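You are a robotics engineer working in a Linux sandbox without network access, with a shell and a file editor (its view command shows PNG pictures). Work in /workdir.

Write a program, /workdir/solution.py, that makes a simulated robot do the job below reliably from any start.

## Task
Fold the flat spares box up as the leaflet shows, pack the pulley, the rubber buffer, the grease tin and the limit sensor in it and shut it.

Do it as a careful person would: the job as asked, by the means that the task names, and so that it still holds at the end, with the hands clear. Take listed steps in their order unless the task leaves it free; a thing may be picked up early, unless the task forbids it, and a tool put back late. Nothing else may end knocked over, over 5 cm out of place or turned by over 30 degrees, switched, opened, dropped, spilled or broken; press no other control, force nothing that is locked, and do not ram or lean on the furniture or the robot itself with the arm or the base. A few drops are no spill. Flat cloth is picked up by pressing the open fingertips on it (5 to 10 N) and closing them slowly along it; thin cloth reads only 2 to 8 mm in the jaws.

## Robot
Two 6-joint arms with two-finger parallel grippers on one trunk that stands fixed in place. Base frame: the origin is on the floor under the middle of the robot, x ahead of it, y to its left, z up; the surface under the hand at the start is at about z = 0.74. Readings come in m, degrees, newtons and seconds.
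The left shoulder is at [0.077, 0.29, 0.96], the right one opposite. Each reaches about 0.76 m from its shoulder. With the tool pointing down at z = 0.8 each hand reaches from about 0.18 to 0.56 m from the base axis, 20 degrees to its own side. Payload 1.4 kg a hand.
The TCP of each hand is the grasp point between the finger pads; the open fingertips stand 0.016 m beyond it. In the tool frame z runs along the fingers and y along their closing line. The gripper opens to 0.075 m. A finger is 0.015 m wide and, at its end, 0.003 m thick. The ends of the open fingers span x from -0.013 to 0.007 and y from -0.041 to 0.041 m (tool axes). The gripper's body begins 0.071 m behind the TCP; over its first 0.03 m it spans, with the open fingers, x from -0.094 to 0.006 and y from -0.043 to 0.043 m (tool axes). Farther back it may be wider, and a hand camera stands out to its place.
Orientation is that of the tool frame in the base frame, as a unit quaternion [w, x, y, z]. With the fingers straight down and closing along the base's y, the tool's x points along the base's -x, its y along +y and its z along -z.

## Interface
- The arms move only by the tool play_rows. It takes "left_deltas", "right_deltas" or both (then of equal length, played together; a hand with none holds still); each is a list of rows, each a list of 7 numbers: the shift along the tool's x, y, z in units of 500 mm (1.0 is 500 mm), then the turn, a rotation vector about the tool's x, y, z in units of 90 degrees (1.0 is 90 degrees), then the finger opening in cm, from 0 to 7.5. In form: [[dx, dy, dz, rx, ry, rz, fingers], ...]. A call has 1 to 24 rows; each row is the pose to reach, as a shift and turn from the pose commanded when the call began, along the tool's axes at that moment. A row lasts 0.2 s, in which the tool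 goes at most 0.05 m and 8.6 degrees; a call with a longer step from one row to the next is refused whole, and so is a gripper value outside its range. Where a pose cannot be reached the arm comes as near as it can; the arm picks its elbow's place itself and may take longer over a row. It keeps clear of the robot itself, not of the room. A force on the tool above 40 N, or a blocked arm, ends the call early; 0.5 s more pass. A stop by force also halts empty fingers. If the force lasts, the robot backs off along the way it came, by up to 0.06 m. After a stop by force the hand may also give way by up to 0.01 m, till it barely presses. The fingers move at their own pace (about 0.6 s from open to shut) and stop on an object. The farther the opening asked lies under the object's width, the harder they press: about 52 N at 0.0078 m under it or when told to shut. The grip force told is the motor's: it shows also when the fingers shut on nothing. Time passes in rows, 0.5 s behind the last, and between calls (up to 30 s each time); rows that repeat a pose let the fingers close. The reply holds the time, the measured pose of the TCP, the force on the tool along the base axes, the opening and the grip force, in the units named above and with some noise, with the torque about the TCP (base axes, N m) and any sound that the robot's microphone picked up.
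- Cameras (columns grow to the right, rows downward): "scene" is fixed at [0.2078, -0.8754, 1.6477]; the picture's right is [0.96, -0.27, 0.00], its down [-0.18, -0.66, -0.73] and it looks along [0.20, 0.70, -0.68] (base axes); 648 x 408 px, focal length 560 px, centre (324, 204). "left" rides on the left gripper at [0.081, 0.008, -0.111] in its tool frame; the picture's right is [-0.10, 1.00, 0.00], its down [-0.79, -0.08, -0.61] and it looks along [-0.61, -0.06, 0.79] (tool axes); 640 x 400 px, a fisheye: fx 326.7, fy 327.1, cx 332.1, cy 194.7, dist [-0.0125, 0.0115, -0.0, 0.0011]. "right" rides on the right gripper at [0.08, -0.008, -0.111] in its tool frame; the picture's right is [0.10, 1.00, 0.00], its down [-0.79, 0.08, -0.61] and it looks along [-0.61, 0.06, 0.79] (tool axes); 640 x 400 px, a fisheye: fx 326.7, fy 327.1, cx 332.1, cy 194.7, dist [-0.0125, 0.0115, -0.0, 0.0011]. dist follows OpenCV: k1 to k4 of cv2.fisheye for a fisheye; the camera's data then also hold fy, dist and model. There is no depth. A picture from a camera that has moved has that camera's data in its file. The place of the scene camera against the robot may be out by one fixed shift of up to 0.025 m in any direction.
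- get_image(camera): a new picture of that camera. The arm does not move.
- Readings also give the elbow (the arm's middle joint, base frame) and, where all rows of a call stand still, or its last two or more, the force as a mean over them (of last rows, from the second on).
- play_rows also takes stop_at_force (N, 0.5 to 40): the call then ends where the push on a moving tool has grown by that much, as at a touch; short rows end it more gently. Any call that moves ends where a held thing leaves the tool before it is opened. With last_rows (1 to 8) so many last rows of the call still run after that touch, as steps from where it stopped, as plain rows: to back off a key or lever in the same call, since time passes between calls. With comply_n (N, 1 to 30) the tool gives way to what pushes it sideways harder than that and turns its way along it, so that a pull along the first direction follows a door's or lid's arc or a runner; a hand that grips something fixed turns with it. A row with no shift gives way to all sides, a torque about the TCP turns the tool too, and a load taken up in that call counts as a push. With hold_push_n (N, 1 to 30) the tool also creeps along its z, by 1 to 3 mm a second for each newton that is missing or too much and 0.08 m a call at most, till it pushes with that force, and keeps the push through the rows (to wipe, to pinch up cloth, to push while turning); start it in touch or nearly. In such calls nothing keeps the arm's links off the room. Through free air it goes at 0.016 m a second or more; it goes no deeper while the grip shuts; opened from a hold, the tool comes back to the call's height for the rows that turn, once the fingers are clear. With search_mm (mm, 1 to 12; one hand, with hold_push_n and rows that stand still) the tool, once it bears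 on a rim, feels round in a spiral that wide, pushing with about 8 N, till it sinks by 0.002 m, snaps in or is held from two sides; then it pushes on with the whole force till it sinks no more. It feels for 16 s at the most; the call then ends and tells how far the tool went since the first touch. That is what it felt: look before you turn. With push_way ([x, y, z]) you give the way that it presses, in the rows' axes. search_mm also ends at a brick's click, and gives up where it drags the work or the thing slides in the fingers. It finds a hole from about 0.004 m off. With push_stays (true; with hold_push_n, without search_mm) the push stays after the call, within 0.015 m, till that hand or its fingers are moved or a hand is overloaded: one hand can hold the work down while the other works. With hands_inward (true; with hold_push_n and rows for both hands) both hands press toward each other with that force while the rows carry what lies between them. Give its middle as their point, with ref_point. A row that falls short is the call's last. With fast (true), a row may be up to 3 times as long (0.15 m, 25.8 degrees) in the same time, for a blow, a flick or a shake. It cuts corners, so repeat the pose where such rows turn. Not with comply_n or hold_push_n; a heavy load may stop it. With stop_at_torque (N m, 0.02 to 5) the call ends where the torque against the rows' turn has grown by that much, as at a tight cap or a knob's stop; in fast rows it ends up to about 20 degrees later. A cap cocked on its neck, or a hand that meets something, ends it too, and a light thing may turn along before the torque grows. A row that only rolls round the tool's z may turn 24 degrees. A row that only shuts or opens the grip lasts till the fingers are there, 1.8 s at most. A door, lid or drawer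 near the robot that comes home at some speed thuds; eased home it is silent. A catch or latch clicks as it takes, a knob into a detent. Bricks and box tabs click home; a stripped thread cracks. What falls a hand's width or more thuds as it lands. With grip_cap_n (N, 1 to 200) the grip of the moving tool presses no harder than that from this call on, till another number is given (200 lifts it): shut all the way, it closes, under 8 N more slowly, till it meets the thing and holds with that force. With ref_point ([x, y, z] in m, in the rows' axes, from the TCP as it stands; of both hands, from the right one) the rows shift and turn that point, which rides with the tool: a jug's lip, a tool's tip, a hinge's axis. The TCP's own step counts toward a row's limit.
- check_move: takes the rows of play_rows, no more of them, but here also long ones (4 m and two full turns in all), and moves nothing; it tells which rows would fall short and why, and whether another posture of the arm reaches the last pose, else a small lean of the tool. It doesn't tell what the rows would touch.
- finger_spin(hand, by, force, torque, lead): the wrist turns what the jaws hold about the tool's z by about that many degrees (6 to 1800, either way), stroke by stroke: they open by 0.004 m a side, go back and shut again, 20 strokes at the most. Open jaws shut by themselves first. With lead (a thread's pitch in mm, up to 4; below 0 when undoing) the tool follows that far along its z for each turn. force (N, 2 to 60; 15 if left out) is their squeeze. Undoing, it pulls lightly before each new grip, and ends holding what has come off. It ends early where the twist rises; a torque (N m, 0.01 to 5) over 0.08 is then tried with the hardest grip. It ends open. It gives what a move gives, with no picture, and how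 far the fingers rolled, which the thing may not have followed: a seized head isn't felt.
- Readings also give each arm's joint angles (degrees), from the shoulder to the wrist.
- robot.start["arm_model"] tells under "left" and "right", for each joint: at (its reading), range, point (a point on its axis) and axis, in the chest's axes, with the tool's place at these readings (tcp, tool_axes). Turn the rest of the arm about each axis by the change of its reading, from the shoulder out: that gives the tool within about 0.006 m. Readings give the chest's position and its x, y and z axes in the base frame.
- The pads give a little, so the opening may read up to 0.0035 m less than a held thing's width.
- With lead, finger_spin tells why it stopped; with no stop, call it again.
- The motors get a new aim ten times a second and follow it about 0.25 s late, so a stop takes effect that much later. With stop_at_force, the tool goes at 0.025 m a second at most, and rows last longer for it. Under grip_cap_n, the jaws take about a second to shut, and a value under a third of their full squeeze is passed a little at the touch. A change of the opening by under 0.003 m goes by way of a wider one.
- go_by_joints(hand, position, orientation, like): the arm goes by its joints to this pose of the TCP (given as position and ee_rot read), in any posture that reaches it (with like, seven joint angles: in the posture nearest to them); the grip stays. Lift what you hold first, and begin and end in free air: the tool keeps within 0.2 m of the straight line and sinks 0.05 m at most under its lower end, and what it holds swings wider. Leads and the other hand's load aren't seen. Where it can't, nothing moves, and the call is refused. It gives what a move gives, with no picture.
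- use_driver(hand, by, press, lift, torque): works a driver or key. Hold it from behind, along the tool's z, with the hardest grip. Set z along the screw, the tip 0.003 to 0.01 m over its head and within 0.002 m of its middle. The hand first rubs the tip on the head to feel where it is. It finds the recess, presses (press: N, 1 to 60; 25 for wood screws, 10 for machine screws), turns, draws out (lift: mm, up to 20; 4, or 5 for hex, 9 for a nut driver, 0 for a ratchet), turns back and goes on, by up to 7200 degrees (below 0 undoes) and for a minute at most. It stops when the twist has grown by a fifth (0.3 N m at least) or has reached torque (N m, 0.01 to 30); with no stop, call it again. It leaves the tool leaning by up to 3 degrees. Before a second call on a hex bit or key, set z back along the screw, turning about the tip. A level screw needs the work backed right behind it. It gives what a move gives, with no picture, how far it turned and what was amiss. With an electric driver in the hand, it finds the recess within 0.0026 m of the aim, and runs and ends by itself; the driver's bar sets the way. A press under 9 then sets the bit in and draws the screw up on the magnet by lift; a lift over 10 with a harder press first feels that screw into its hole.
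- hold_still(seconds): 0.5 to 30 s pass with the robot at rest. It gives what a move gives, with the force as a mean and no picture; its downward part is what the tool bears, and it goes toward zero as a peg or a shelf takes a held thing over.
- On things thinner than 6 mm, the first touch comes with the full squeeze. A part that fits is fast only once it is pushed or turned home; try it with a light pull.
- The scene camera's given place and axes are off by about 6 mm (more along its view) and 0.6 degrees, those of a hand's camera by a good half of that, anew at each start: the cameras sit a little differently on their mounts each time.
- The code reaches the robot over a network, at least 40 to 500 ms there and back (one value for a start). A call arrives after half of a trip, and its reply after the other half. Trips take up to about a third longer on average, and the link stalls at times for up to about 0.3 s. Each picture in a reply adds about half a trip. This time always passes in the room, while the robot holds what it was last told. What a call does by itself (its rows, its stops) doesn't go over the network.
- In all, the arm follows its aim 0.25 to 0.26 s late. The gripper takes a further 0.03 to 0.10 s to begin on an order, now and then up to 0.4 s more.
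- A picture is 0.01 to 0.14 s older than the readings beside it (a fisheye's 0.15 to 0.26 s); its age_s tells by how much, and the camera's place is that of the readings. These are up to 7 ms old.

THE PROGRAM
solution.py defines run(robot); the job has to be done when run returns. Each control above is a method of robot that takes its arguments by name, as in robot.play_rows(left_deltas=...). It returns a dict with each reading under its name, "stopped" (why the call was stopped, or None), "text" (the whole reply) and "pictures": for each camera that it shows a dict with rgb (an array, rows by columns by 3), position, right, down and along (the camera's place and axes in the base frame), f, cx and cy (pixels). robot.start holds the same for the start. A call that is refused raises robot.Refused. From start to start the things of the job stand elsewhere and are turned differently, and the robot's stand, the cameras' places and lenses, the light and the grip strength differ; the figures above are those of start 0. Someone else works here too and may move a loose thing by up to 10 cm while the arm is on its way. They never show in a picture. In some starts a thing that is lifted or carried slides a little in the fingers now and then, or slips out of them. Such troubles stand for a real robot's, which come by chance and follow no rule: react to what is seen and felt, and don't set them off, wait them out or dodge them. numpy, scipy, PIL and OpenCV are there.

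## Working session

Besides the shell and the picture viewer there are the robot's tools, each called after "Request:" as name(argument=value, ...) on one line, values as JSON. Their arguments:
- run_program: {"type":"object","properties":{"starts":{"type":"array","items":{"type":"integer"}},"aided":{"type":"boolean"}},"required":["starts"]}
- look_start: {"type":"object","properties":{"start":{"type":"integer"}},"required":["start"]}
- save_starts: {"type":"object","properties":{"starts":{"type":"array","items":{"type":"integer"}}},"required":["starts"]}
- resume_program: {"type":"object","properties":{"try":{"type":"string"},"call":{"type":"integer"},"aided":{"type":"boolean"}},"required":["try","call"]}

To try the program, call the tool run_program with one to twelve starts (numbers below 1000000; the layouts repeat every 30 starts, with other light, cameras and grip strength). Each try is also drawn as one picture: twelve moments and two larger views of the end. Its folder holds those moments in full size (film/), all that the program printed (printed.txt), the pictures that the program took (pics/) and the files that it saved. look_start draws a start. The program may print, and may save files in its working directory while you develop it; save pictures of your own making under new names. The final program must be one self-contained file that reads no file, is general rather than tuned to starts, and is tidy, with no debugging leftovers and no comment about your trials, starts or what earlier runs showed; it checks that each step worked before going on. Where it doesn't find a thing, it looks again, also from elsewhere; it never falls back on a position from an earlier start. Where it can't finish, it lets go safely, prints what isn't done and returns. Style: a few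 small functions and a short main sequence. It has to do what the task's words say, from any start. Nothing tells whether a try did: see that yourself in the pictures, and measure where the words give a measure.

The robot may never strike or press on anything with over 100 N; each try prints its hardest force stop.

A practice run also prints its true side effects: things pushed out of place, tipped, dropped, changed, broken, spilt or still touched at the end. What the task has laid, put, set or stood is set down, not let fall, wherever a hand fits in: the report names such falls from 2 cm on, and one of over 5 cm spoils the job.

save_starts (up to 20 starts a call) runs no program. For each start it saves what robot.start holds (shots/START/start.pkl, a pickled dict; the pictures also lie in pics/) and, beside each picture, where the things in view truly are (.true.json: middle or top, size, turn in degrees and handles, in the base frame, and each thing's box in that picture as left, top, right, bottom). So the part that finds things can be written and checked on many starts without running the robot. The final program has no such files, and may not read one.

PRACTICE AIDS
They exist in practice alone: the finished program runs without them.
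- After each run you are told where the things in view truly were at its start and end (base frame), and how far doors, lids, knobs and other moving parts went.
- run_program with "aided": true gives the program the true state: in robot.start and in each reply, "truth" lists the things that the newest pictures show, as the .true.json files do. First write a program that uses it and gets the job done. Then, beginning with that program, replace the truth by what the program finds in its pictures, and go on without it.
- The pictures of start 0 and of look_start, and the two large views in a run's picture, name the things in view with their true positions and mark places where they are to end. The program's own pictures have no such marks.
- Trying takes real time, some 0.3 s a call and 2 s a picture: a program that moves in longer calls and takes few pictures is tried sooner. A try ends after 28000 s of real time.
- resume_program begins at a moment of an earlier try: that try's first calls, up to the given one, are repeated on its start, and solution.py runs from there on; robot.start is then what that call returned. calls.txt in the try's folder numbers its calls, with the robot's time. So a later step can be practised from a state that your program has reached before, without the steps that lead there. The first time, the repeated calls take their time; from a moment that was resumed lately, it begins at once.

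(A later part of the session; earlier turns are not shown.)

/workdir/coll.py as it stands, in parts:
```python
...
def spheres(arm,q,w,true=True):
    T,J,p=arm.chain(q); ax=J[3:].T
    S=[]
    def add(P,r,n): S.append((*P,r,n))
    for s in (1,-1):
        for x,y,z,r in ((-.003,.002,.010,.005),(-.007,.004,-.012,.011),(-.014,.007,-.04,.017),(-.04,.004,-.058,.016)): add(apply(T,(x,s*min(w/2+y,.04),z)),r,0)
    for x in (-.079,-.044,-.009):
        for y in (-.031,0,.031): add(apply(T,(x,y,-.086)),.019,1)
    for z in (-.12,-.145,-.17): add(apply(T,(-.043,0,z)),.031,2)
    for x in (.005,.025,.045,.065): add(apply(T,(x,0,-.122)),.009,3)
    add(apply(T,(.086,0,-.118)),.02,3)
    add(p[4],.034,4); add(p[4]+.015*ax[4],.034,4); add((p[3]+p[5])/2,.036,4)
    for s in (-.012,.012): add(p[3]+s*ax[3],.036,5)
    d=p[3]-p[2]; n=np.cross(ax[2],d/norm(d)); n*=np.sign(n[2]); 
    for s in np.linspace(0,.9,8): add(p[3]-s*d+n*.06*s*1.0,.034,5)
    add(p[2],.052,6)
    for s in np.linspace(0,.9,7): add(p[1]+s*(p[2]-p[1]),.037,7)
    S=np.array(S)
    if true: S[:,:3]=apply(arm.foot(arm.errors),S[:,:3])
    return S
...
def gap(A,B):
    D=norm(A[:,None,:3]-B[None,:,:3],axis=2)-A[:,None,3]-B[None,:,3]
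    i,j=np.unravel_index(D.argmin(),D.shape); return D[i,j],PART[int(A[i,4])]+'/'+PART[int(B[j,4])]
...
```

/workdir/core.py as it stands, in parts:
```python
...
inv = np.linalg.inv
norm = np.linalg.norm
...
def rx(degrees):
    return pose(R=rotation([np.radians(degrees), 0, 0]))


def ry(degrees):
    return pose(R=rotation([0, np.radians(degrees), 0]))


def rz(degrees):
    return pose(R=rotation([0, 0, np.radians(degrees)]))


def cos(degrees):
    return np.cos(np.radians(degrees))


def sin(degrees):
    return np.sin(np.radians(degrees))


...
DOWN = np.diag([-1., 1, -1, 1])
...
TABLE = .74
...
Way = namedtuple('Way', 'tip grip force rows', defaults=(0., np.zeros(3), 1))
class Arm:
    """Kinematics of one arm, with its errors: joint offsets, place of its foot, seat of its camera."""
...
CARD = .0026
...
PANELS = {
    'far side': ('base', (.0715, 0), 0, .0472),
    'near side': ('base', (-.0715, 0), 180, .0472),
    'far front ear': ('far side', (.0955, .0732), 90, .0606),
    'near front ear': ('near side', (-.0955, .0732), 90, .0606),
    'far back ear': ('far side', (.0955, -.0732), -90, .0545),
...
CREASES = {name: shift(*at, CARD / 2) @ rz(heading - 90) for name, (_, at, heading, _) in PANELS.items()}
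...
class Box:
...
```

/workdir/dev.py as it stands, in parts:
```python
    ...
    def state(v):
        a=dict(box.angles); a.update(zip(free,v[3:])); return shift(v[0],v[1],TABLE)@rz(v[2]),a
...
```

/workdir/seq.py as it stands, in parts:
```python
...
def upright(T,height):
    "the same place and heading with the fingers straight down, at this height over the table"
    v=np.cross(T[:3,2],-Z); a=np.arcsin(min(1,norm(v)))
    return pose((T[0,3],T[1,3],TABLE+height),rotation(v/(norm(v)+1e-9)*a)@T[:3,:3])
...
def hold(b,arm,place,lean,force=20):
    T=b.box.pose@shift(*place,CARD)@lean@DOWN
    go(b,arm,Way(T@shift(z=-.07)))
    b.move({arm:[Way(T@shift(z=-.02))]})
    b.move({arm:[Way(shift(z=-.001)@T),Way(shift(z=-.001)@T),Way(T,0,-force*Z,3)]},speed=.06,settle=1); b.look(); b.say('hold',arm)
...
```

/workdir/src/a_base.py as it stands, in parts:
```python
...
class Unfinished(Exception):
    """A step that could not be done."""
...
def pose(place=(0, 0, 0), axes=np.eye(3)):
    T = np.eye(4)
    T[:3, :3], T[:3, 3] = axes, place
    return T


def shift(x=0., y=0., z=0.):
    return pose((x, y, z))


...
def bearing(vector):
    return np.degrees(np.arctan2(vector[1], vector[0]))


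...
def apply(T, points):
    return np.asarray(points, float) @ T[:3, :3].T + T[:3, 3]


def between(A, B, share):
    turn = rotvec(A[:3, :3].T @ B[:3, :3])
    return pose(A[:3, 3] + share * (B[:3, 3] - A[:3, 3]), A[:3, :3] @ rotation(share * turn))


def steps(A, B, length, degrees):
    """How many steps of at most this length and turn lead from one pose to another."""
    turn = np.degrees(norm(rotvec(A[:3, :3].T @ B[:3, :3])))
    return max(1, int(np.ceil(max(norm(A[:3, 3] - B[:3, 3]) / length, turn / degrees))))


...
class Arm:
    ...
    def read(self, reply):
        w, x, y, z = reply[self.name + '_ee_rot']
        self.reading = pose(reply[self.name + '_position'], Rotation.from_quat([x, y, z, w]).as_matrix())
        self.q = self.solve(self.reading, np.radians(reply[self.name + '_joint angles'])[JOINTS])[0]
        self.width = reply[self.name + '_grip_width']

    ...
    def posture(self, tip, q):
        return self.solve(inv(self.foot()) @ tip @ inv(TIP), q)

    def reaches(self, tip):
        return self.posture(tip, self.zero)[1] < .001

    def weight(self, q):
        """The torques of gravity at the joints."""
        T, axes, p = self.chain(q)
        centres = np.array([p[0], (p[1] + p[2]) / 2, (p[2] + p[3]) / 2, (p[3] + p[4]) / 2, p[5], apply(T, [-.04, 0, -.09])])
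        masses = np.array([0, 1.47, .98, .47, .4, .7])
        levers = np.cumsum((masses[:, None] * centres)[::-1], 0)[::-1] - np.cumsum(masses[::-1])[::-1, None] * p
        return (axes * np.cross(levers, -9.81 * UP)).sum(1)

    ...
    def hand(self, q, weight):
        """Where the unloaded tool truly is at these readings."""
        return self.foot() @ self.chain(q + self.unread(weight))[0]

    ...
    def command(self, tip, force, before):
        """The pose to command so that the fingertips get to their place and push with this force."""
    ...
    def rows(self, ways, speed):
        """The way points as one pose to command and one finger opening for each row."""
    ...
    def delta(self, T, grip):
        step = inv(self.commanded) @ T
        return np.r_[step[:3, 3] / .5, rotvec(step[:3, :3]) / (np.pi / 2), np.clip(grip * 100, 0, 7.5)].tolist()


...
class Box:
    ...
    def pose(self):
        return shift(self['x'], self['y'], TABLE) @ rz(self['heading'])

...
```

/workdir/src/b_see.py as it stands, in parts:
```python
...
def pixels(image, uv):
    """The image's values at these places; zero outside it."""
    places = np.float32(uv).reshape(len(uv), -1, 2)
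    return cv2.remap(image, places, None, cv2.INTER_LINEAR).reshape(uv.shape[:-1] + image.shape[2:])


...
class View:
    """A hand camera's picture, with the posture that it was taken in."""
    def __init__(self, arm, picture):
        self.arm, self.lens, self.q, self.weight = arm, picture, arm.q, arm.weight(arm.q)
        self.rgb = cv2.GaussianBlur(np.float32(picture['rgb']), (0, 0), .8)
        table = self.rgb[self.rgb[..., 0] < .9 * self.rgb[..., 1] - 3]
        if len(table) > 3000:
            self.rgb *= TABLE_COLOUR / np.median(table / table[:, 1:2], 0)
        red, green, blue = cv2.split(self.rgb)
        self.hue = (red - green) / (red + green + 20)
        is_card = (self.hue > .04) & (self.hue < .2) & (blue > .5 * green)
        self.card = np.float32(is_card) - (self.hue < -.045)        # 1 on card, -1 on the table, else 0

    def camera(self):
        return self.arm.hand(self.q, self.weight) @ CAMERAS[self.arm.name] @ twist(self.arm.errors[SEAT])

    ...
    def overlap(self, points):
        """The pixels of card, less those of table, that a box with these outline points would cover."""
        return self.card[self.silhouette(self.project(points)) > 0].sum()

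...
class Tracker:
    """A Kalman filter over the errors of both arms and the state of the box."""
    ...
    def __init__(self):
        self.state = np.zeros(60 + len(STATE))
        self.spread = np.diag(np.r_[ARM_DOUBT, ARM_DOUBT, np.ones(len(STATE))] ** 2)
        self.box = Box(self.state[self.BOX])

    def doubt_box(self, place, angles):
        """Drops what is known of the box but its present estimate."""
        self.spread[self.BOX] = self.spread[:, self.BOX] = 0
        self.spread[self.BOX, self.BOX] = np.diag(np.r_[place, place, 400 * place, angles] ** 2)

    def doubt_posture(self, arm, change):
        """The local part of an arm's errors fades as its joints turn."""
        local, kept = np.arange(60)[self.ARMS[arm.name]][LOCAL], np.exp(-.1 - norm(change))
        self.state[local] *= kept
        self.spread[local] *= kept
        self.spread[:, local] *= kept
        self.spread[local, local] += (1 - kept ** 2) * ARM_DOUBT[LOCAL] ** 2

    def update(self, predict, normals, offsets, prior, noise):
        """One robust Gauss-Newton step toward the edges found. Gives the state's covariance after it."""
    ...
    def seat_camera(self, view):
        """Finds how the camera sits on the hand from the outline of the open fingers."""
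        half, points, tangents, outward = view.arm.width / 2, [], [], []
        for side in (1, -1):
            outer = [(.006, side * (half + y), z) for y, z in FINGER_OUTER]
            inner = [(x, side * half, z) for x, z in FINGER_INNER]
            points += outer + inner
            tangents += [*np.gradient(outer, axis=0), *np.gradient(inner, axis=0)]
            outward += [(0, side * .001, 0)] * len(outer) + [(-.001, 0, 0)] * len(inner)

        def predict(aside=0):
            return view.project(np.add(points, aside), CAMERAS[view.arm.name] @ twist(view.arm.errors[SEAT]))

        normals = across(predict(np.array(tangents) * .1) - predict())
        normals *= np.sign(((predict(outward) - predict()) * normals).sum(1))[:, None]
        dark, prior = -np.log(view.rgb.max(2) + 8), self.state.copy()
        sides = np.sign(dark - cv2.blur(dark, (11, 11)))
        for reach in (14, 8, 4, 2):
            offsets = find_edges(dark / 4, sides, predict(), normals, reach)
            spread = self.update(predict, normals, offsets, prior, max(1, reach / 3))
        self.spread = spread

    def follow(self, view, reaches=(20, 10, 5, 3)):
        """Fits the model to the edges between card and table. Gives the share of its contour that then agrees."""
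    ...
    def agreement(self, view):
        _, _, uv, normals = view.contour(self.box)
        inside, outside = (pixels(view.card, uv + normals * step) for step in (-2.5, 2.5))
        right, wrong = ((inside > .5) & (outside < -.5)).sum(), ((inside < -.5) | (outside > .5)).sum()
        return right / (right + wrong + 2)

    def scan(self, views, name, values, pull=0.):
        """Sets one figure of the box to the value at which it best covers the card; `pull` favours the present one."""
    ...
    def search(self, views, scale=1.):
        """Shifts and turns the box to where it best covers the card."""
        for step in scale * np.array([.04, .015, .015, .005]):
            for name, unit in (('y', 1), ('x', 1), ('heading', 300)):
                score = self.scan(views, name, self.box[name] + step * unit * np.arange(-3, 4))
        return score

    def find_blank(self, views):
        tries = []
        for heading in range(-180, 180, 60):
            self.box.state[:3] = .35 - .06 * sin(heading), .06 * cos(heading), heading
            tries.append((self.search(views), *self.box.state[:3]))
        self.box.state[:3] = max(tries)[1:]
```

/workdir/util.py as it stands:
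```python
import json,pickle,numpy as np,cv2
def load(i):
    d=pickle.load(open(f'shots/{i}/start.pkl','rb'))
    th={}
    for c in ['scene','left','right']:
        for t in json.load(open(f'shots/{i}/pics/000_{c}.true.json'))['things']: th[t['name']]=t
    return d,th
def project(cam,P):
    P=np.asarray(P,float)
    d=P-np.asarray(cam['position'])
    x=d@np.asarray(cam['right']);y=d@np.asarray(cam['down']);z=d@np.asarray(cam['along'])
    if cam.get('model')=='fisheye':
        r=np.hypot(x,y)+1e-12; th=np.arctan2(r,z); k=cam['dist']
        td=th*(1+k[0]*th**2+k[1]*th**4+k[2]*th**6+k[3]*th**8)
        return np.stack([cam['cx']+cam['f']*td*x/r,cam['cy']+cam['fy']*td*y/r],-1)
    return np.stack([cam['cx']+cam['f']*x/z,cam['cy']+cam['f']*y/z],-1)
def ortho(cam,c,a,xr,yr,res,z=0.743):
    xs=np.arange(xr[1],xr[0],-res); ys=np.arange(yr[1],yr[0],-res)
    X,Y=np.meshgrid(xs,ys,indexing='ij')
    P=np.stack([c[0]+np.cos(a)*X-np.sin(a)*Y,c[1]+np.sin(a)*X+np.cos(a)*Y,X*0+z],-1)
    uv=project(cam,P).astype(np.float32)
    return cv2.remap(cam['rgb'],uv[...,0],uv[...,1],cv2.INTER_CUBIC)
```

```bash
cd /workdir; cat > src/c_parts.py <<'E'


# ---------------------------------------------------------------- the parts and the table

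# The radius that its colour fills, the radius round all of it, the height of that colour, and its colour test on
# the logarithms of red and blue against green and on the brightness against the table's.
Part = namedtuple('Part', 'core radius level test')
PARTS = {
    'grease tin': Part(.018, .0205, .018, lambda red, blue, light: (blue < -.55) & (red < .5)),
    'limit sensor': Part(.011, .025, .009, lambda red, blue, light: (red > .55) & (blue > -.25)),
    'rubber buffer': Part(.014, .017, .008, lambda red, blue, light: (light < .52) & (abs(red) < .25)),
    'pulley': Part(.015, .017, .017, lambda red, blue, light: (light > .6) & (abs(red) < .12) & (blue > -.07)),
}
Sighting = namedtuple('Sighting', 'score place heading')

CELL = .002
GRID = np.stack(np.meshgrid(np.arange(.06, .8, CELL), np.arange(-.56, .56, CELL), [TABLE], indexing='ij'), -1)[:, :, 0]


def distances(place):
    return norm(GRID[..., :2] - place[:2], axis=2)


def ring_mean(image, inner, outer):
    span = np.arange(-int(outer / CELL), int(outer / CELL) + 1) * CELL
    radii = np.hypot(*np.meshgrid(span, span))
    ring = np.float32((radii >= inner) & (radii <= outer))
    return cv2.filter2D(np.float32(image), -1, ring / ring.sum())


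def spot(view, name):
    """The best match for a part in a view, or None."""
    part = PARTS[name]
    uv = view.project(GRID + part.level * UP)
    red, green, blue = cv2.split(pixels(view.rgb, uv) + 4)
    ground = np.float32(abs(pixels(view.card, uv)) > .5)
    light = green * cv2.blur(ground, (61, 61)) / (cv2.blur(green * ground, (61, 61)) + 1e-3)
    coloured = part.test(np.log(red / green), np.log(blue / green), light) & (green > 4.5)
    scores = ring_mean(coloured, 0, part.core) * ring_mean(ground, part.radius + .007, part.radius + .014)
    while scores.max() > .35:
        score, near = scores.max(), distances(GRID.reshape(-1, 3)[scores.argmax()])
        scores[near < .04] = 0
        cells = GRID[coloured & (near < part.radius + .005)]
        place, near = cells.mean(0), distances(cells.mean(0))
        hub = light[(near > .0035) & (near < .007)].mean() / light[(near > .01) & (near < .014)].mean()
        if name != 'pulley' or hub > .85:       # a guide roller is much like it but for its dark hub
            return Sighting(score, place, bearing(np.linalg.eigh(np.cov(cells[:, :2].T))[1][:, 1]))


def free_table(views, box, parts):
    """The cells of the table that hold nothing but the blank and its parts."""
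    seen = np.array([pixels(view.card, view.project(GRID)) for view in views])
    square = np.ones((9, 9), np.uint8)
    green = cv2.morphologyEx(np.uint8((seen < -.5).any(0)), cv2.MORPH_OPEN, square)
    table = cv2.fillConvexPoly(np.zeros_like(green), cv2.convexHull(cv2.findNonZero(green)), 1)
    ours = covered(box, box.pose, .012) | np.any([distances(part.place) < .045 for part in parts.values()], 0)
    return table & cv2.morphologyEx(green | ours, cv2.MORPH_CLOSE, square)


def covered(box, place, margin):
    """The cells within a margin of the box if it lay at this place."""
    points = apply(place @ inv(box.pose), box.place(POINTS))
    cells = np.int32((points - GRID[0, 0])[:, 1::-1] / CELL + .5)
    outside = cv2.fillConvexPoly(np.ones(GRID.shape[:2], np.uint8), cv2.convexHull(cells), 0)
    return cv2.distanceTransform(outside, cv2.DIST_L2, 5) * CELL <= margin


def nearest_room(free, wish, near, far, right, left):
    """The place nearest to the one wished for that has this much free table on its four sides."""
    near, far, right, left = (int(length / CELL) for length in (near, far, right, left))
    room = cv2.erode(np.uint8(free), np.ones((near + far + 1, right + left + 1), np.uint8), anchor=(right, near),
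                     borderValue=0)
    if not room.any():
        raise Unfinished('there is no room on the table')
    return GRID[room > 0][distances(wish)[room > 0].argmin()]
E
cat > t4.py <<'E'
import pickle,time,sys,json
exec(''.join(open(f'src/{n}.py').read() for n in ('a_base','b_see','c_parts')))
from util import load
np.set_printoptions(precision=3,suppress=True,linewidth=200)
res={n:[] for n in PARTS}; t=time.time()
for i in range(30):
    S,th=load(i); tr=Tracker()
    for h,s in tr.ARMS.items():
        a=Arm(h,S,tr.state[s]); v=View(a,S['pictures'][h])
        for n in PARTS:
            g=spot(v,n)
            if g is None or n not in th: continue
            d=norm(g.place[:2]-th[n]['centre'][:2])
            if d>.05: print('FALSE',i,h,n,g,th[n]['centre'])
            else: res[n].append(g.score)
for n in res: print(n,len(res[n]),np.percentile(res[n],[0,10,50,90]))
print((time.time()-t)/240)
E
python3 t4.py
```

```text
FALSE 0 left rubber buffer Sighting(score=np.float32(0.7692308), place=array([ 0.464, -0.495,  0.74 ]), heading=np.float64(139.04662574525278)) [0.478, -0.052, 0.749]
FALSE 0 right pulley Sighting(score=np.float32(0.96045196), place=array([0.304, 0.248, 0.74 ]), heading=np.float64(78.65490579102897)) [0.557, 0.098, 0.749]
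FALSE 1 left pulley Sighting(score=np.float32(0.56649286), place=array([ 0.715, -0.072,  0.74 ]), heading=np.float64(93.32287346455661)) [0.557, -0.123, 0.749]
FALSE 1 right grease tin Sighting(score=np.float32(0.98795176), place=array([0.495, 0.092, 0.74 ]), heading=np.float64(84.37594005268825)) [0.529, 0.134, 0.749]
FALSE 1 right rubber buffer Sighting(score=np.float32(0.6766908), place=array([ 0.504, -0.274,  0.74 ]), heading=np.float64(156.65301544221518)) [0.555, -0.033, 0.749]
FALSE 2 right pulley Sighting(score=np.float32(0.9830508), place=array([0.351, 0.258, 0.74 ]), heading=np.float64(79.5422125455901)) [0.419, 0.218, 0.749]
FALSE 3 left limit sensor Sighting(score=np.float32(0.84803927), place=array([ 0.52 , -0.132,  0.74 ]), heading=np.float64(160.16081260897082)) [0.557, -0.183, 0.748]
FALSE 3 left rubber buffer Sighting(score=np.float32(0.84294873), place=array([0.422, 0.551, 0.74 ]), heading=np.float64(178.62595590997313)) [0.544, -0.076, 0.749]
FALSE 3 left pulley Sighting(score=np.float32(0.6002825), place=array([0.628, 0.068, 0.74 ]), heading=np.float64(78.53663039553086)) [0.495, 0.298, 0.749]
FALSE 3 right pulley Sighting(score=np.float32(0.6048095), place=array([0.791, 0.323, 0.74 ]), heading=np.float64(80.35777602782757)) [0.495, 0.298, 0.749]
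FALSE 4 right rubber buffer Sighting(score=np.float32(0.6830795), place=array([ 0.416, -0.146,  0.74 ]), heading=np.float64(156.41496199122375)) [0.505, 0.122, 0.749]
FALSE 4 right pulley Sighting(score=np.float32(0.9830508), place=array([0.34, 0.38, 0.74]), heading=np.float64(65.13473743516464)) [0.443, 0.294, 0.749]
FALSE 5 left limit sensor Sighting(score=np.float32(0.92156863), place=array([ 0.498, -0.035,  0.74 ]), heading=np.float64(93.86591452834965)) [0.546, -0.119, 0.748]
FALSE 5 right rubber buffer Sighting(score=np.float32(0.68146616), place=array([0.446, 0.028, 0.74 ]), heading=np.float64(-156.6312537482209)) [0.569, 0.152, 0.749]
FALSE 6 left rubber buffer Sighting(score=np.float32(0.76839185), place=array([ 0.378, -0.491,  0.74 ]), heading=np.float64(123.39705873805522)) [0.598, 0.277, 0.749]
FALSE 6 right rubber buffer Sighting(score=np.float32(0.69871795), place=array([0.643, 0.373, 0.74 ]), heading=np.float64(-138.4767440667716)) [0.598, 0.277, 0.749]
FALSE 8 left rubber buffer Sighting(score=np.float32(0.7666494), place=array([0.793, 0.152, 0.74 ]), heading=np.float64(93.01944779279188)) [0.572, -0.008, 0.749]
FALSE 8 right pulley Sighting(score=np.float32(1.0), place=array([0.428, 0.39 , 0.74 ]), heading=np.float64(63.78695474835065)) [0.569, 0.212, 0.749]
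FALSE 9 left rubber buffer Sighting(score=np.float32(0.99038464), place=array([ 0.543, -0.2  ,  0.74 ]), heading=np.float64(136.9391972816369)) [0.508, -0.16, 0.749]
FALSE 9 right rubber buffer Sighting(score=np.float32(0.68931764), place=array([ 0.404, -0.157,  0.74 ]), heading=np.float64(157.95789639932784)) [0.508, -0.16, 0.749]
FALSE 9 right pulley Sighting(score=np.float32(0.99358976), place=array([0.329, 0.389, 0.74 ]), heading=np.float64(67.09081260372882)) [0.426, 0.335, 0.749]
FALSE 10 left rubber buffer Sighting(score=np.float32(0.71738946), place=array([0.49 , 0.091, 0.74 ]), heading=np.float64(152.92214248969609)) [0.538, 0.063, 0.749]
FALSE 10 right pulley Sighting(score=np.float32(0.6217949), place=array([0.634, 0.145, 0.74 ]), heading=np.float64(70.09536993056922)) [0.595, 0.299, 0.749]
FALSE 11 left pulley Sighting(score=np.float32(0.56399393), place=array([0.653, 0.167, 0.74 ]), heading=np.float64(-135.54883650964092)) [0.554, -0.018, 0.749]
FALSE 11 right rubber buffer Sighting(score=np.float32(0.6375409), place=array([0.511, 0.431, 0.74 ]), heading=np.float64(48.113714124134255)) [0.618, 0.087, 0.749]
FALSE 11 right pulley Sighting(score=np.float32(0.9967949), place=array([0.406, 0.328, 0.74 ]), heading=np.float64(70.8156530890635)) [0.554, -0.018, 0.749]
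FALSE 12 left grease tin Sighting(score=np.float32(0.6494252), place=array([ 0.582, -0.396,  0.74 ]), heading=np.float64(70.3143641494302)) [0.558, -0.332, 0.749]
FALSE 12 left rubber buffer Sighting(score=np.float32(0.67217344), place=array([ 0.4  , -0.073,  0.74 ]), heading=np.float64(152.38708614858143)) [0.586, -0.071, 0.749]
FALSE 12 right limit sensor Sighting(score=np.float32(0.94360226), place=array([ 0.56 , -0.186,  0.74 ]), heading=np.float64(172.73331946232872)) [0.6, -0.149, 0.748]
FALSE 12 right rubber buffer Sighting(score=np.float32(0.5895285), place=array([ 0.483, -0.107,  0.74 ]), heading=np.float64(-162.29011401361853)) [0.586, -0.071, 0.749]
FALSE 12 right pulley Sighting(score=np.float32(0.9830508), place=array([0.381, 0.145, 0.74 ]), heading=np.float64(72.23751787028664)) [0.556, 0.061, 0.749]
FALSE 13 left limit sensor Sighting(score=np.float32(0.71053165), place=array([ 0.609, -0.208,  0.74 ]), heading=np.float64(96.8105647509562)) [0.654, -0.269, 0.748]
FALSE 13 left rubber buffer Sighting(score=np.float32(0.5698675), place=array([0.399, 0.506, 0.74 ]), heading=np.float64(90.0)) [0.576, 0.189, 0.749]
FALSE 13 left pulley Sighting(score=np.float32(1.0), place=array([ 0.582, -0.02 ,  0.74 ]), heading=np.float64(126.96938145062235)) [0.627, -0.061, 0.749]
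FALSE 13 right rubber buffer Sighting(score=np.float32(0.68931764), place=array([ 0.452, -0.191,  0.74 ]), heading=np.float64(159.5910179344279)) [0.576, 0.189, 0.749]
FALSE 15 right pulley Sighting(score=np.float32(0.94973195), place=array([0.393, 0.42 , 0.74 ]), heading=np.float64(68.20260543987392)) [0.542, 0.191, 0.749]
FALSE 16 right rubber buffer Sighting(score=np.float32(0.6956634), place=array([ 0.466, -0.189,  0.74 ]), heading=np.float64(155.07336590134494)) [0.505, 0.117, 0.749]
FALSE 16 right pulley Sighting(score=np.float32(0.98870057), place=array([0.396, 0.328, 0.74 ]), heading=np.float64(65.98097052289069)) [0.522, 0.183, 0.749]
FALSE 17 right rubber buffer Sighting(score=np.float32(0.69114614), place=array([ 0.483, -0.281,  0.74 ]), heading=np.float64(159.28917581224468)) [0.537, 0.037, 0.749]
FALSE 18 left pulley Sighting(score=np.float32(0.5576923), place=array([0.659, 0.176, 0.74 ]), heading=np.float64(47.55244937793874)) [0.601, 0.005, 0.749]
FALSE 18 right rubber buffer Sighting(score=np.float32(0.74685943), place=array([0.499, 0.551, 0.74 ]), heading=np.float64(-163.00513447666816)) [0.531, 0.125, 0.749]
FALSE 19 left limit sensor Sighting(score=np.float32(0.877451), place=array([ 0.579, -0.248,  0.74 ]), heading=np.float64(74.35860682875581)) [0.538, -0.208, 0.748]
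FALSE 19 left pulley Sighting(score=np.float32(0.4840287), place=array([ 0.259, -0.067,  0.74 ]), heading=np.float64(177.65969472086707)) [0.624, -0.038, 0.749]
FALSE 19 right rubber buffer Sighting(score=np.float32(0.65087765), place=array([0.598, 0.445, 0.74 ]), heading=np.float64(-171.573877782071)) [0.634, 0.118, 0.749]
FALSE 19 right pulley Sighting(score=np.float32(0.97204113), place=array([0.562, 0.29 , 0.74 ]), heading=np.float64(51.12430033053915)) [0.624, -0.038, 0.749]
FALSE 20 left rubber buffer Sighting(score=np.float32(0.6811651), place=array([0.494, 0.156, 0.74 ]), heading=np.float64(151.0179593728186)) [0.641, -0.052, 0.749]
FALSE 20 right limit sensor Sighting(score=np.float32(0.8617597), place=array([0.535, 0.057, 0.74 ]), heading=np.float64(68.11806745614696)) [0.587, 0.051, 0.748]
FALSE 20 right pulley Sighting(score=np.float32(0.62653923), place=array([0.791, 0.373, 0.74 ]), heading=np.float64(79.90740705578094)) [0.555, 0.285, 0.749]
FALSE 21 left pulley Sighting(score=np.float32(0.5032051), place=array([0.712, 0.227, 0.74 ]), heading=np.float64(69.68856427370855)) [0.494, 0.211, 0.749]
FALSE 21 right grease tin Sighting(score=np.float32(0.4136546), place=array([0.475, 0.449, 0.74 ]), heading=np.float64(61.91853691195494)) [0.523, 0.128, 0.749]
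FALSE 21 right rubber buffer Sighting(score=np.float32(0.7000516), place=array([ 0.43, -0.14,  0.74]), heading=np.float64(158.49713600172447)) [0.556, 0.2, 0.749]
FALSE 21 right pulley Sighting(score=np.float32(0.8714508), place=array([0.548, 0.364, 0.74 ]), heading=np.float64(48.06097388670879)) [0.494, 0.211, 0.749]
FALSE 22 right pulley Sighting(score=np.float32(0.59818196), place=array([0.655, 0.019, 0.74 ]), heading=np.float64(99.75556347355527)) [0.419, 0.361, 0.749]
FALSE 23 left pulley Sighting(score=np.float32(0.47457626), place=array([0.726, 0.5  , 0.74 ]), heading=np.float64(171.76224729182366)) [0.617, -0.205, 0.749]
FALSE 23 right rubber buffer Sighting(score=np.float32(0.6830795), place=array([ 0.446, -0.279,  0.74 ]), heading=np.float64(156.70892726148864)) [0.58, 0.087, 0.749]
FALSE 24 left pulley Sighting(score=np.float32(0.59294873), place=array([0.578, 0.061, 0.74 ]), heading=np.float64(118.9390112202781)) [0.517, 0.027, 0.749]
FALSE 24 right rubber buffer Sighting(score=np.float32(0.6916624), place=array([ 0.47 , -0.388,  0.74 ]), heading=np.float64(-152.8300099682539)) [0.402, 0.261, 0.749]
FALSE 25 left limit sensor Sighting(score=np.float32(0.97058827), place=array([ 0.461, -0.21 ,  0.74 ]), heading=np.float64(-167.07988066142053)) [0.521, -0.237, 0.748]
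FALSE 25 right pulley Sighting(score=np.float32(0.58552444), place=array([ 0.671, -0.23 ,  0.74 ]), heading=np.float64(88.91912902725772)) [0.551, 0.063, 0.749]
FALSE 26 right pulley Sighting(score=np.float32(0.91346157), place=array([0.476, 0.39 , 0.74 ]), heading=np.float64(58.70636196921508)) [0.55, 0.185, 0.749]
FALSE 27 left pulley Sighting(score=np.float32(0.6469651), place=array([0.574, 0.34 , 0.74 ]), heading=np.float64(115.69345886153447)) [0.527, 0.132, 0.749]
FALSE 28 left rubber buffer Sighting(score=np.float32(0.6783686), place=array([0.41 , 0.127, 0.74 ]), heading=np.float64(-157.58051701570335)) [0.547, -0.233, 0.749]
FALSE 28 left pulley Sighting(score=np.float32(0.71972334), place=array([0.737, 0.549, 0.74 ]), heading=np.float64(-174.49859529403335)) [0.495, 0.217, 0.749]
FALSE 29 right rubber buffer Sighting(score=np.float32(0.65657806), place=array([ 0.467, -0.204,  0.74 ]), heading=np.float64(156.7503617574145)) [0.581, 0.213, 0.749]
FALSE 29 right pulley Sighting(score=np.float32(0.920904), place=array([0.372, 0.238, 0.74 ]), heading=np.float64(70.44862317634507)) [0.576, 0.082, 0.749]
grease tin 44 [0.394 0.536 0.97  1.   ]
limit sensor 38 [0.365 0.569 0.88  0.942]
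rubber buffer 34 [0.793 0.867 0.988 1.   ]
pulley 31 [0.664 0.774 0.982 1.   ]
0.04433358112970988
```

```bash
cd /workdir; python3 - <<'E'
s=open('src/c_parts.py').read()
a=s.index('# The radius that its colour'); b=s.index('def free_table')
s=s[:a]+'''# The area that its colour fills from above, its radius, the height of that colour, and its colour test on the
# logarithms of red and blue against green and on the brightness against the table's.
Part = namedtuple('Part', 'area radius level test')
PARTS = {
    'grease tin': Part(.0013, .0205, .018, lambda red, blue, light: (blue < -.5) & (red < .5)),
    'limit sensor': Part(.0011, .025, .009, lambda red, blue, light: (red > .5) & (blue > -.25)),
    'rubber buffer': Part(.001, .017, .008, lambda red, blue, light: (light < .55) & (abs(red) < .25)),
    'pulley': Part(.001, .017, .017, lambda red, blue, light: (light > .55) & (abs(red) < .12) & (blue > -.07)),
}
Sighting = namedtuple('Sighting', 'score place heading')

CELL = .002
GRID = np.stack(np.meshgrid(np.arange(.06, .8, CELL), np.arange(-.56, .56, CELL), [TABLE], indexing='ij'), -1)[:, :, 0]


def distances(place):
    return norm(GRID[..., :2] - place[:2], axis=2)


def blobs(mask):
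    """The patches of a mask, without its pinholes and thin lines."""
    mask = cv2.morphologyEx(np.uint8(mask), cv2.MORPH_CLOSE, np.ones((3, 3), np.uint8))
    cv2.fillPoly(mask, cv2.findContours(mask, cv2.RETR_EXTERNAL, cv2.CHAIN_APPROX_SIMPLE)[0], 1)
    mask = cv2.morphologyEx(mask, cv2.MORPH_OPEN, cv2.getStructuringElement(cv2.MORPH_ELLIPSE, (9, 9)))
    count, labels = cv2.connectedComponents(mask)
    return (labels == label for label in range(1, count))


def sightings(view, name):
    """The patches in a view that look like this part, scored by size, shape, surroundings and nearness."""
    part, found = PARTS[name], []
    uv = view.project(GRID + part.level * UP)
    red, green, blue = cv2.split(pixels(view.rgb, uv) + 4)
    ground = np.float32(abs(pixels(view.card, uv)) > .5)
    light = green * cv2.blur(ground, (61, 61)) / (cv2.blur(green * ground, (61, 61)) + 1e-3)
    for blob in blobs(part.test(np.log(red / green), np.log(blue / green), light) & (green > 4.5)):
        size, place = blob.sum() * CELL ** 2 / part.area, GRID[blob].mean(0)
        away = norm(place - view.camera()[:3, 3])
        if not .55 < size < 1.7 or away > .52:
            continue
        spans, directions = np.linalg.eigh(np.cov(GRID[blob][:, :2].T))
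        radii = distances(place)
        around = ground[(radii > part.radius + .007) & (radii < part.radius + .014)].mean()
        hub = light[(radii > .0035) & (radii < .007)].mean() / light[(radii > .01) & (radii < .014)].mean()
        roller = name == 'pulley' and hub < .7 + .4 * away        # a guide roller differs by its dark hub
        if spans[1] < (6 if name == 'limit sensor' else 2.2) * spans[0] and around > .5 and not roller:
            found.append(Sighting(around - abs(np.log(size)) - away, place, bearing(directions[:, 1])))
    return found


'''+s[b:]
open('src/c_parts.py','w').write(s)
s=open('t4.py').read()
s=s[:s.index("            g=spot")]+'''            for g in sightings(v,n):
                if n not in th: continue
                d=norm(g.place[:2]-th[n]['centre'][:2])
                if d>.09: print('FALSE',i,h,n,round(g.score,2),g.place[:2],th[n]['centre'][:2])
                else: res[n].append(g.score)
for n in res: print(n,len(res[n]),np.percentile(res[n],[0,10,50,90]))
print((time.time()-t)/240)
'''
open('t4.py','w').write(s)
E
python3 t4.py | tail -24
```

```text
FALSE 11 left rubber buffer -0.51 [0.421 0.538] [0.618, 0.087]
FALSE 14 right pulley 0.43 [0.36  0.252] [0.484, -0.076]
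FALSE 29 right pulley 0.39 [0.372 0.239] [0.576, 0.082]
grease tin 23 [-0.003  0.206  0.432  0.525]
limit sensor 19 [-0.254  0.082  0.368  0.497]
rubber buffer 19 [0.13  0.355 0.454 0.585]
pulley 16 [-0.339  0.153  0.338  0.495]
0.02462711234887441
```

```bash
cd /workdir; cat > src/d_work.py <<'E'


# ---------------------------------------------------------------- moving and looking

class Worker:
    """Both arms with their cameras, and what is known of the box, the parts and the table."""

    def __init__(self, robot):
        self.robot, self.tracker = robot, Tracker()
        self.left, self.right = self.arms = [Arm(name, robot.start, self.tracker.state[errors])
                                             for name, errors in Tracker.ARMS.items()]
        self.box, self.parts, self.free, self.sounds = self.tracker.box, {}, None, ''

    def note(self, reply):
        for arm in self.arms:
            arm.read(reply)
        self.sounds += reply['text']
        return reply

    def move(self, plans, speed=.2, settle=1, **options):
        """Takes the arms through their way points together. Tells whether they got to the end."""
        paths = {arm: arm.rows(ways, speed) for arm, ways in plans.items()}
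        length = max(map(len, paths.values())) + settle
        done = shortfalls = 0
        while done < length:
            parts = {arm: (path + path[-1:] * length)[done:min(done + 24, length)] for arm, path in paths.items()}
            deltas = {arm.name + '_deltas': [arm.delta(*row) for row in part] for arm, part in parts.items()}
            reply = self.note(self.robot.play_rows(**deltas, **options))
            short = re.search(r'out of reach[^:]*: row (\d+)', reply['text'])
            played = int(short[1]) if short else min(24, length - done)
            done, shortfalls = done + played, shortfalls + bool(short)
            for arm, part in parts.items():
                arm.commanded = part[played - 1][0]
                arm.in_step &= arm.name + ' hand out of reach' not in reply['text']
            if reply['stopped'] or shortfalls > 2:
                for arm in paths:
                    arm.commanded, arm.way, arm.in_step = arm.reading, Way(arm.tip(), arm.way.grip), False
                return False
        return True

    def hover(self, arm, ways, **options):
        """A move that ends in free air. Rows are relative, so after a stop or a shortfall the pose is given in full."""
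        self.move({arm: ways}, **options)
        if not arm.in_step:
            T, q = arm.command(ways[-1].tip, np.zeros(3), arm.q)
            x, y, z, w = Rotation.from_matrix(T[:3, :3]).as_quat()
            try:
                self.note(self.robot.go_by_joints(hand=arm.name, position=T[:3, 3].tolist(), orientation=[w, x, y, z],
                                                  like=np.insert(np.degrees(q), 2, 0).tolist()))
            except self.robot.Refused:
                return
            arm.commanded, arm.way, arm.in_step = T, ways[-1], True

    def go(self, arm, way, height=.075, **options):
        """To a way point in free air; a long way leads over everything lower than `height`."""
        ways = []
        if norm((arm.way.tip - way.tip)[:2, 3]) > .04:
            ways = [raised(end, TABLE + height - end.tip[2, 3]) for end in (arm.way, way) if end.tip[2, 3] < TABLE + height]
        self.hover(arm, ways + [way], **options)

    def park(self, arm):
        self.go(arm, Way(shift(.32, arm.side * .24, TABLE + .12) @ DOWN, arm.way.grip))

    def braced(self, arm, ways, **options):
        """One hand works while the other, which holds the box down, pushes back."""
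        holder = self.left if arm is self.right else self.right
        held = holder.way
        return self.move({arm: ways, holder: [Way(held.tip, held.grip, held.force * UP - .7 * way.force * (1 - UP), way.rows)
                                              for way in ways]}, **options)

    def view(self, arm):
        return View(arm, self.note(self.robot.get_image(camera=arm.name))['pictures'][arm.name])

    def look(self, arm, expected=()):
        """Brings the model up to date with a new picture; `expected` gives the angles that were just changed."""
        for name in expected:
            self.box[name] = expected[name]
        view = self.view(arm)
        return view if self.tracker.track(view, expected) else None


def raised(way, height):
    return Way(shift(z=height) @ way.tip, way.grip)


def backed(way, length):
    """The way point drawn back along the fingers."""
    return Way(way.tip @ shift(z=-length), way.grip)


def insist(what, done, act, tries=3):
    """Acts until a check holds."""
    for _ in range(tries):
        if done():
            return
        act()
    if not done():
        raise Unfinished(what)


# Where the left hand looks from, mirrored for the right: x, y, height, heading, lean.
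VIEWPOINTS = [(.24, .16, .22, 0, -3), (.36, .15, .22, 0, 5), (.47, .18, .19, 0, 24), (.38, .16, .14, -65, 5)]


def leaning(place, heading, lean):
    """The hand's pose with the fingers leaning toward a heading."""
    return pose(place) @ rz(heading) @ ry(-lean) @ DOWN


def look_around(bot, viewpoints):
    views = []
    for x, y, height, heading, lean in viewpoints:
        bot.move({arm: [raised(arm.way, max(0, TABLE + .13 - arm.way.tip[2, 3])),
                        Way(leaning((x, arm.side * y, TABLE + height), arm.side * heading, lean), .075)] for arm in bot.arms})
        views += [bot.view(arm) for arm in bot.arms]
    return views


def find_parts(bot, views, names):
    """Notes where these parts are; looks from more places for those that it misses."""
    for x, y in ((.42, .13), (.44, .3), (.53, .14), (.54, .28), (None, None)):
        found = {name: [seen for view in views for seen in sightings(view, name)] for name in names}
        bot.parts.update({name: max(seen, key=lambda s: s.score) for name, seen in found.items() if seen})
        names = [name for name in names if not found[name]]
        if not names:
            return
        if x:
            views = look_around(bot, [(x, y, .15, 0, 200 * (x - .39))])
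    raise Unfinished('not found: ' + ', '.join(names))


def survey(bot):
    """Calibrates the arms on the flat blank, and finds the parts and the free table."""
    views = look_around(bot, VIEWPOINTS)
    for view in views[2:6]:
        bot.tracker.seat_camera(view)
    if not bot.tracker.calibrate(views):
        views = look_around(bot, [(x + .03, y + .08, *rest) for x, y, *rest in VIEWPOINTS])
        if not bot.tracker.calibrate(views):
            raise Unfinished('the flat box was not found')
    find_parts(bot, views, PARTS)
    bot.free = free_table(views, bot.box, bot.parts)
E
cat > src/e_carry.py <<'E'


# ---------------------------------------------------------------- carrying the parts

SLOTS = [(.027, -.026), (.027, .026), (-.025, -.026), (-.025, .026)]


def grasp_tip(place, heading, lean):
    """The fingertips round a part that stands at this place."""
    return leaning(place + .009 * UP, heading, lean) @ shift(z=.006 / cos(lean) - .004 * sin(lean))


def choose_grasp(bot, name):
    """The arm, heading, lean and finger opening with which a part is reached most upright."""
    _, place, lying = bot.parts[name]
    for lean in range(5, 55, 5):
        for arm in sorted(bot.arms, key=lambda arm: norm(place - arm.points[0])):
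            heading, width = bearing(place - arm.points[0]), 2 * PARTS[name].radius
            if name == 'limit sensor':
                quarters = round((heading - lying) / 90)
                heading, width = lying + 90 * quarters, .044 if quarters % 2 else .024
            if all(arm.reaches(shift(z=height) @ grasp_tip(place, heading, lean - 5)) for height in (0, .06)):
                return arm, heading, lean, width + .02
    raise Unfinished(f'the {name} is out of reach')


def pick_up(bot, name):
    """Looks at a part from close by and grips it. Gives the grasp, or None."""
    arm, heading, lean, opening = choose_grasp(bot, name)
    place = bot.parts[name].place
    bot.park(bot.left if arm is bot.right else bot.right)
    bot.go(arm, raised(Way(grasp_tip(place, heading, lean) @ shift(z=-.03), .075), .025))
    seen = sightings(bot.view(arm), name)
    if not seen:
        find_parts(bot, look_around(bot, VIEWPOINTS[1:3]), [name])
        return None
    bot.parts[name] = min(seen, key=lambda s: norm(s.place - place))
    if norm(bot.parts[name].place - place) > .015:
        return None
    if name == 'limit sensor':
        heading += (bot.parts[name].heading - heading + 45) % 90 - 45
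    grasp = Way(grasp_tip(bot.parts[name].place, heading, lean), opening)
    bot.move({arm: [raised(grasp, .028), grasp]}, speed=.1)
    bot.move({arm: [Way(grasp.tip)]}, settle=3, grip_cap_n=20)
    if arm.width > .012:
        return arm, heading, lean
    bot.hover(arm, [grasp, raised(grasp, .06)], grip_cap_n=200)


def carry(bot, name, destination, height):
    """One go at taking a part to the pose that `destination` gives for its hand's heading. Tells whether it is there."""
    grasp = pick_up(bot, name)
    if not grasp:
        return False
    arm, heading, lean = grasp
    place, heading = destination(arm, heading)
    width, down = arm.width, Way(grasp_tip(place + .001 * UP, heading, max(min(lean, 10), lean - 18)))
    over = raised(down, TABLE + height - place[2])
    held = bot.move({arm: [raised(arm.way, height), over]}) and arm.width > .012
    if held:
        bot.move({arm: [down]}, speed=.1, settle=2)
        held = arm.width > .012
    free = Way(arm.way.tip, width + .01, rows=3)
    bot.hover(arm, [free, Way(over.tip, free.grip) if held else raised(free, .03)], grip_cap_n=200)
    bot.parts[name] = bot.parts[name]._replace(place=place)
    if not held:
        find_parts(bot, look_around(bot, VIEWPOINTS[1:3]), [name])
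    return held


def clear_way(bot, goal):
    """Moves the parts that lie where the blank is to be slid and worked on."""
    path = [between(bot.box.pose, goal, share) for share in np.linspace(0, 1, 6)[1:]]
    needed = np.any([covered(bot.box, place, .02) for place in path], 0) | covered(bot.box, goal, .042)
    for name in PARTS:
        if needed[distances(bot.parts[name].place) < CELL].any():
            room = bot.free & ~needed
            for other in set(PARTS) - {name}:
                room &= distances(bot.parts[other].place) > .05
            place = nearest_room(room, bot.parts[name].place, .008, .03, .02, .02)
            if not any(carry(bot, name, lambda arm, _: (place, bearing(place - arm.points[0])), .028) for _ in range(5)):
                raise Unfinished(f'the {name} could not be moved out of the way')


def pack(bot):
    """The parts that need the most lean take the far slots."""
    order = sorted(PARTS, key=lambda name: -choose_grasp(bot, name)[2])
    for name, slot in zip(order, SLOTS):
        def destination(*_):
            return apply(bot.box.pose, (*slot, CARD)), bot.box['heading']

        if not any(carry(bot, name, destination, .06) for _ in range(6)):
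            raise Unfinished(f'the {name} is not packed')
E
cat > src/f_fold.py <<'E'


# ---------------------------------------------------------------- holding and sliding the box

def lies_at(box, goal):
    off = inv(goal) @ box.pose
    return norm(off[:2, 3]) < .009 and abs(bearing(off[:, 0])) < 3.5


def drag_blank(bot, goal):
    """Slides the flat blank with the fingertips of both hands."""
    spots, start = {bot.left: (0, .1, CARD), bot.right: (0, -.15, CARD)}, bot.box.pose
    forces = dict.fromkeys(spots, -13 * UP)

    def way(arm, place):
        return Way(pose(apply(place, spots[arm])) @ DOWN, 0, forces[arm], 2)

    bot.move({arm: [raised(arm.way, .02), raised(way(arm, start), .04)] for arm in spots})
    bot.move({arm: [raised(way(arm, start), -.001), way(arm, start)] for arm in spots}, speed=.06)
    bot.move({arm: [way(arm, between(start, goal, share)) for share in np.linspace(0, 1, 6)[1:]] for arm in spots})
    for _ in range(3):
        for arm in spots:
            forces[arm] = forces[arm] + 400 * (way(arm, goal).tip - arm.tip())[:3, 3] * (1 - UP)
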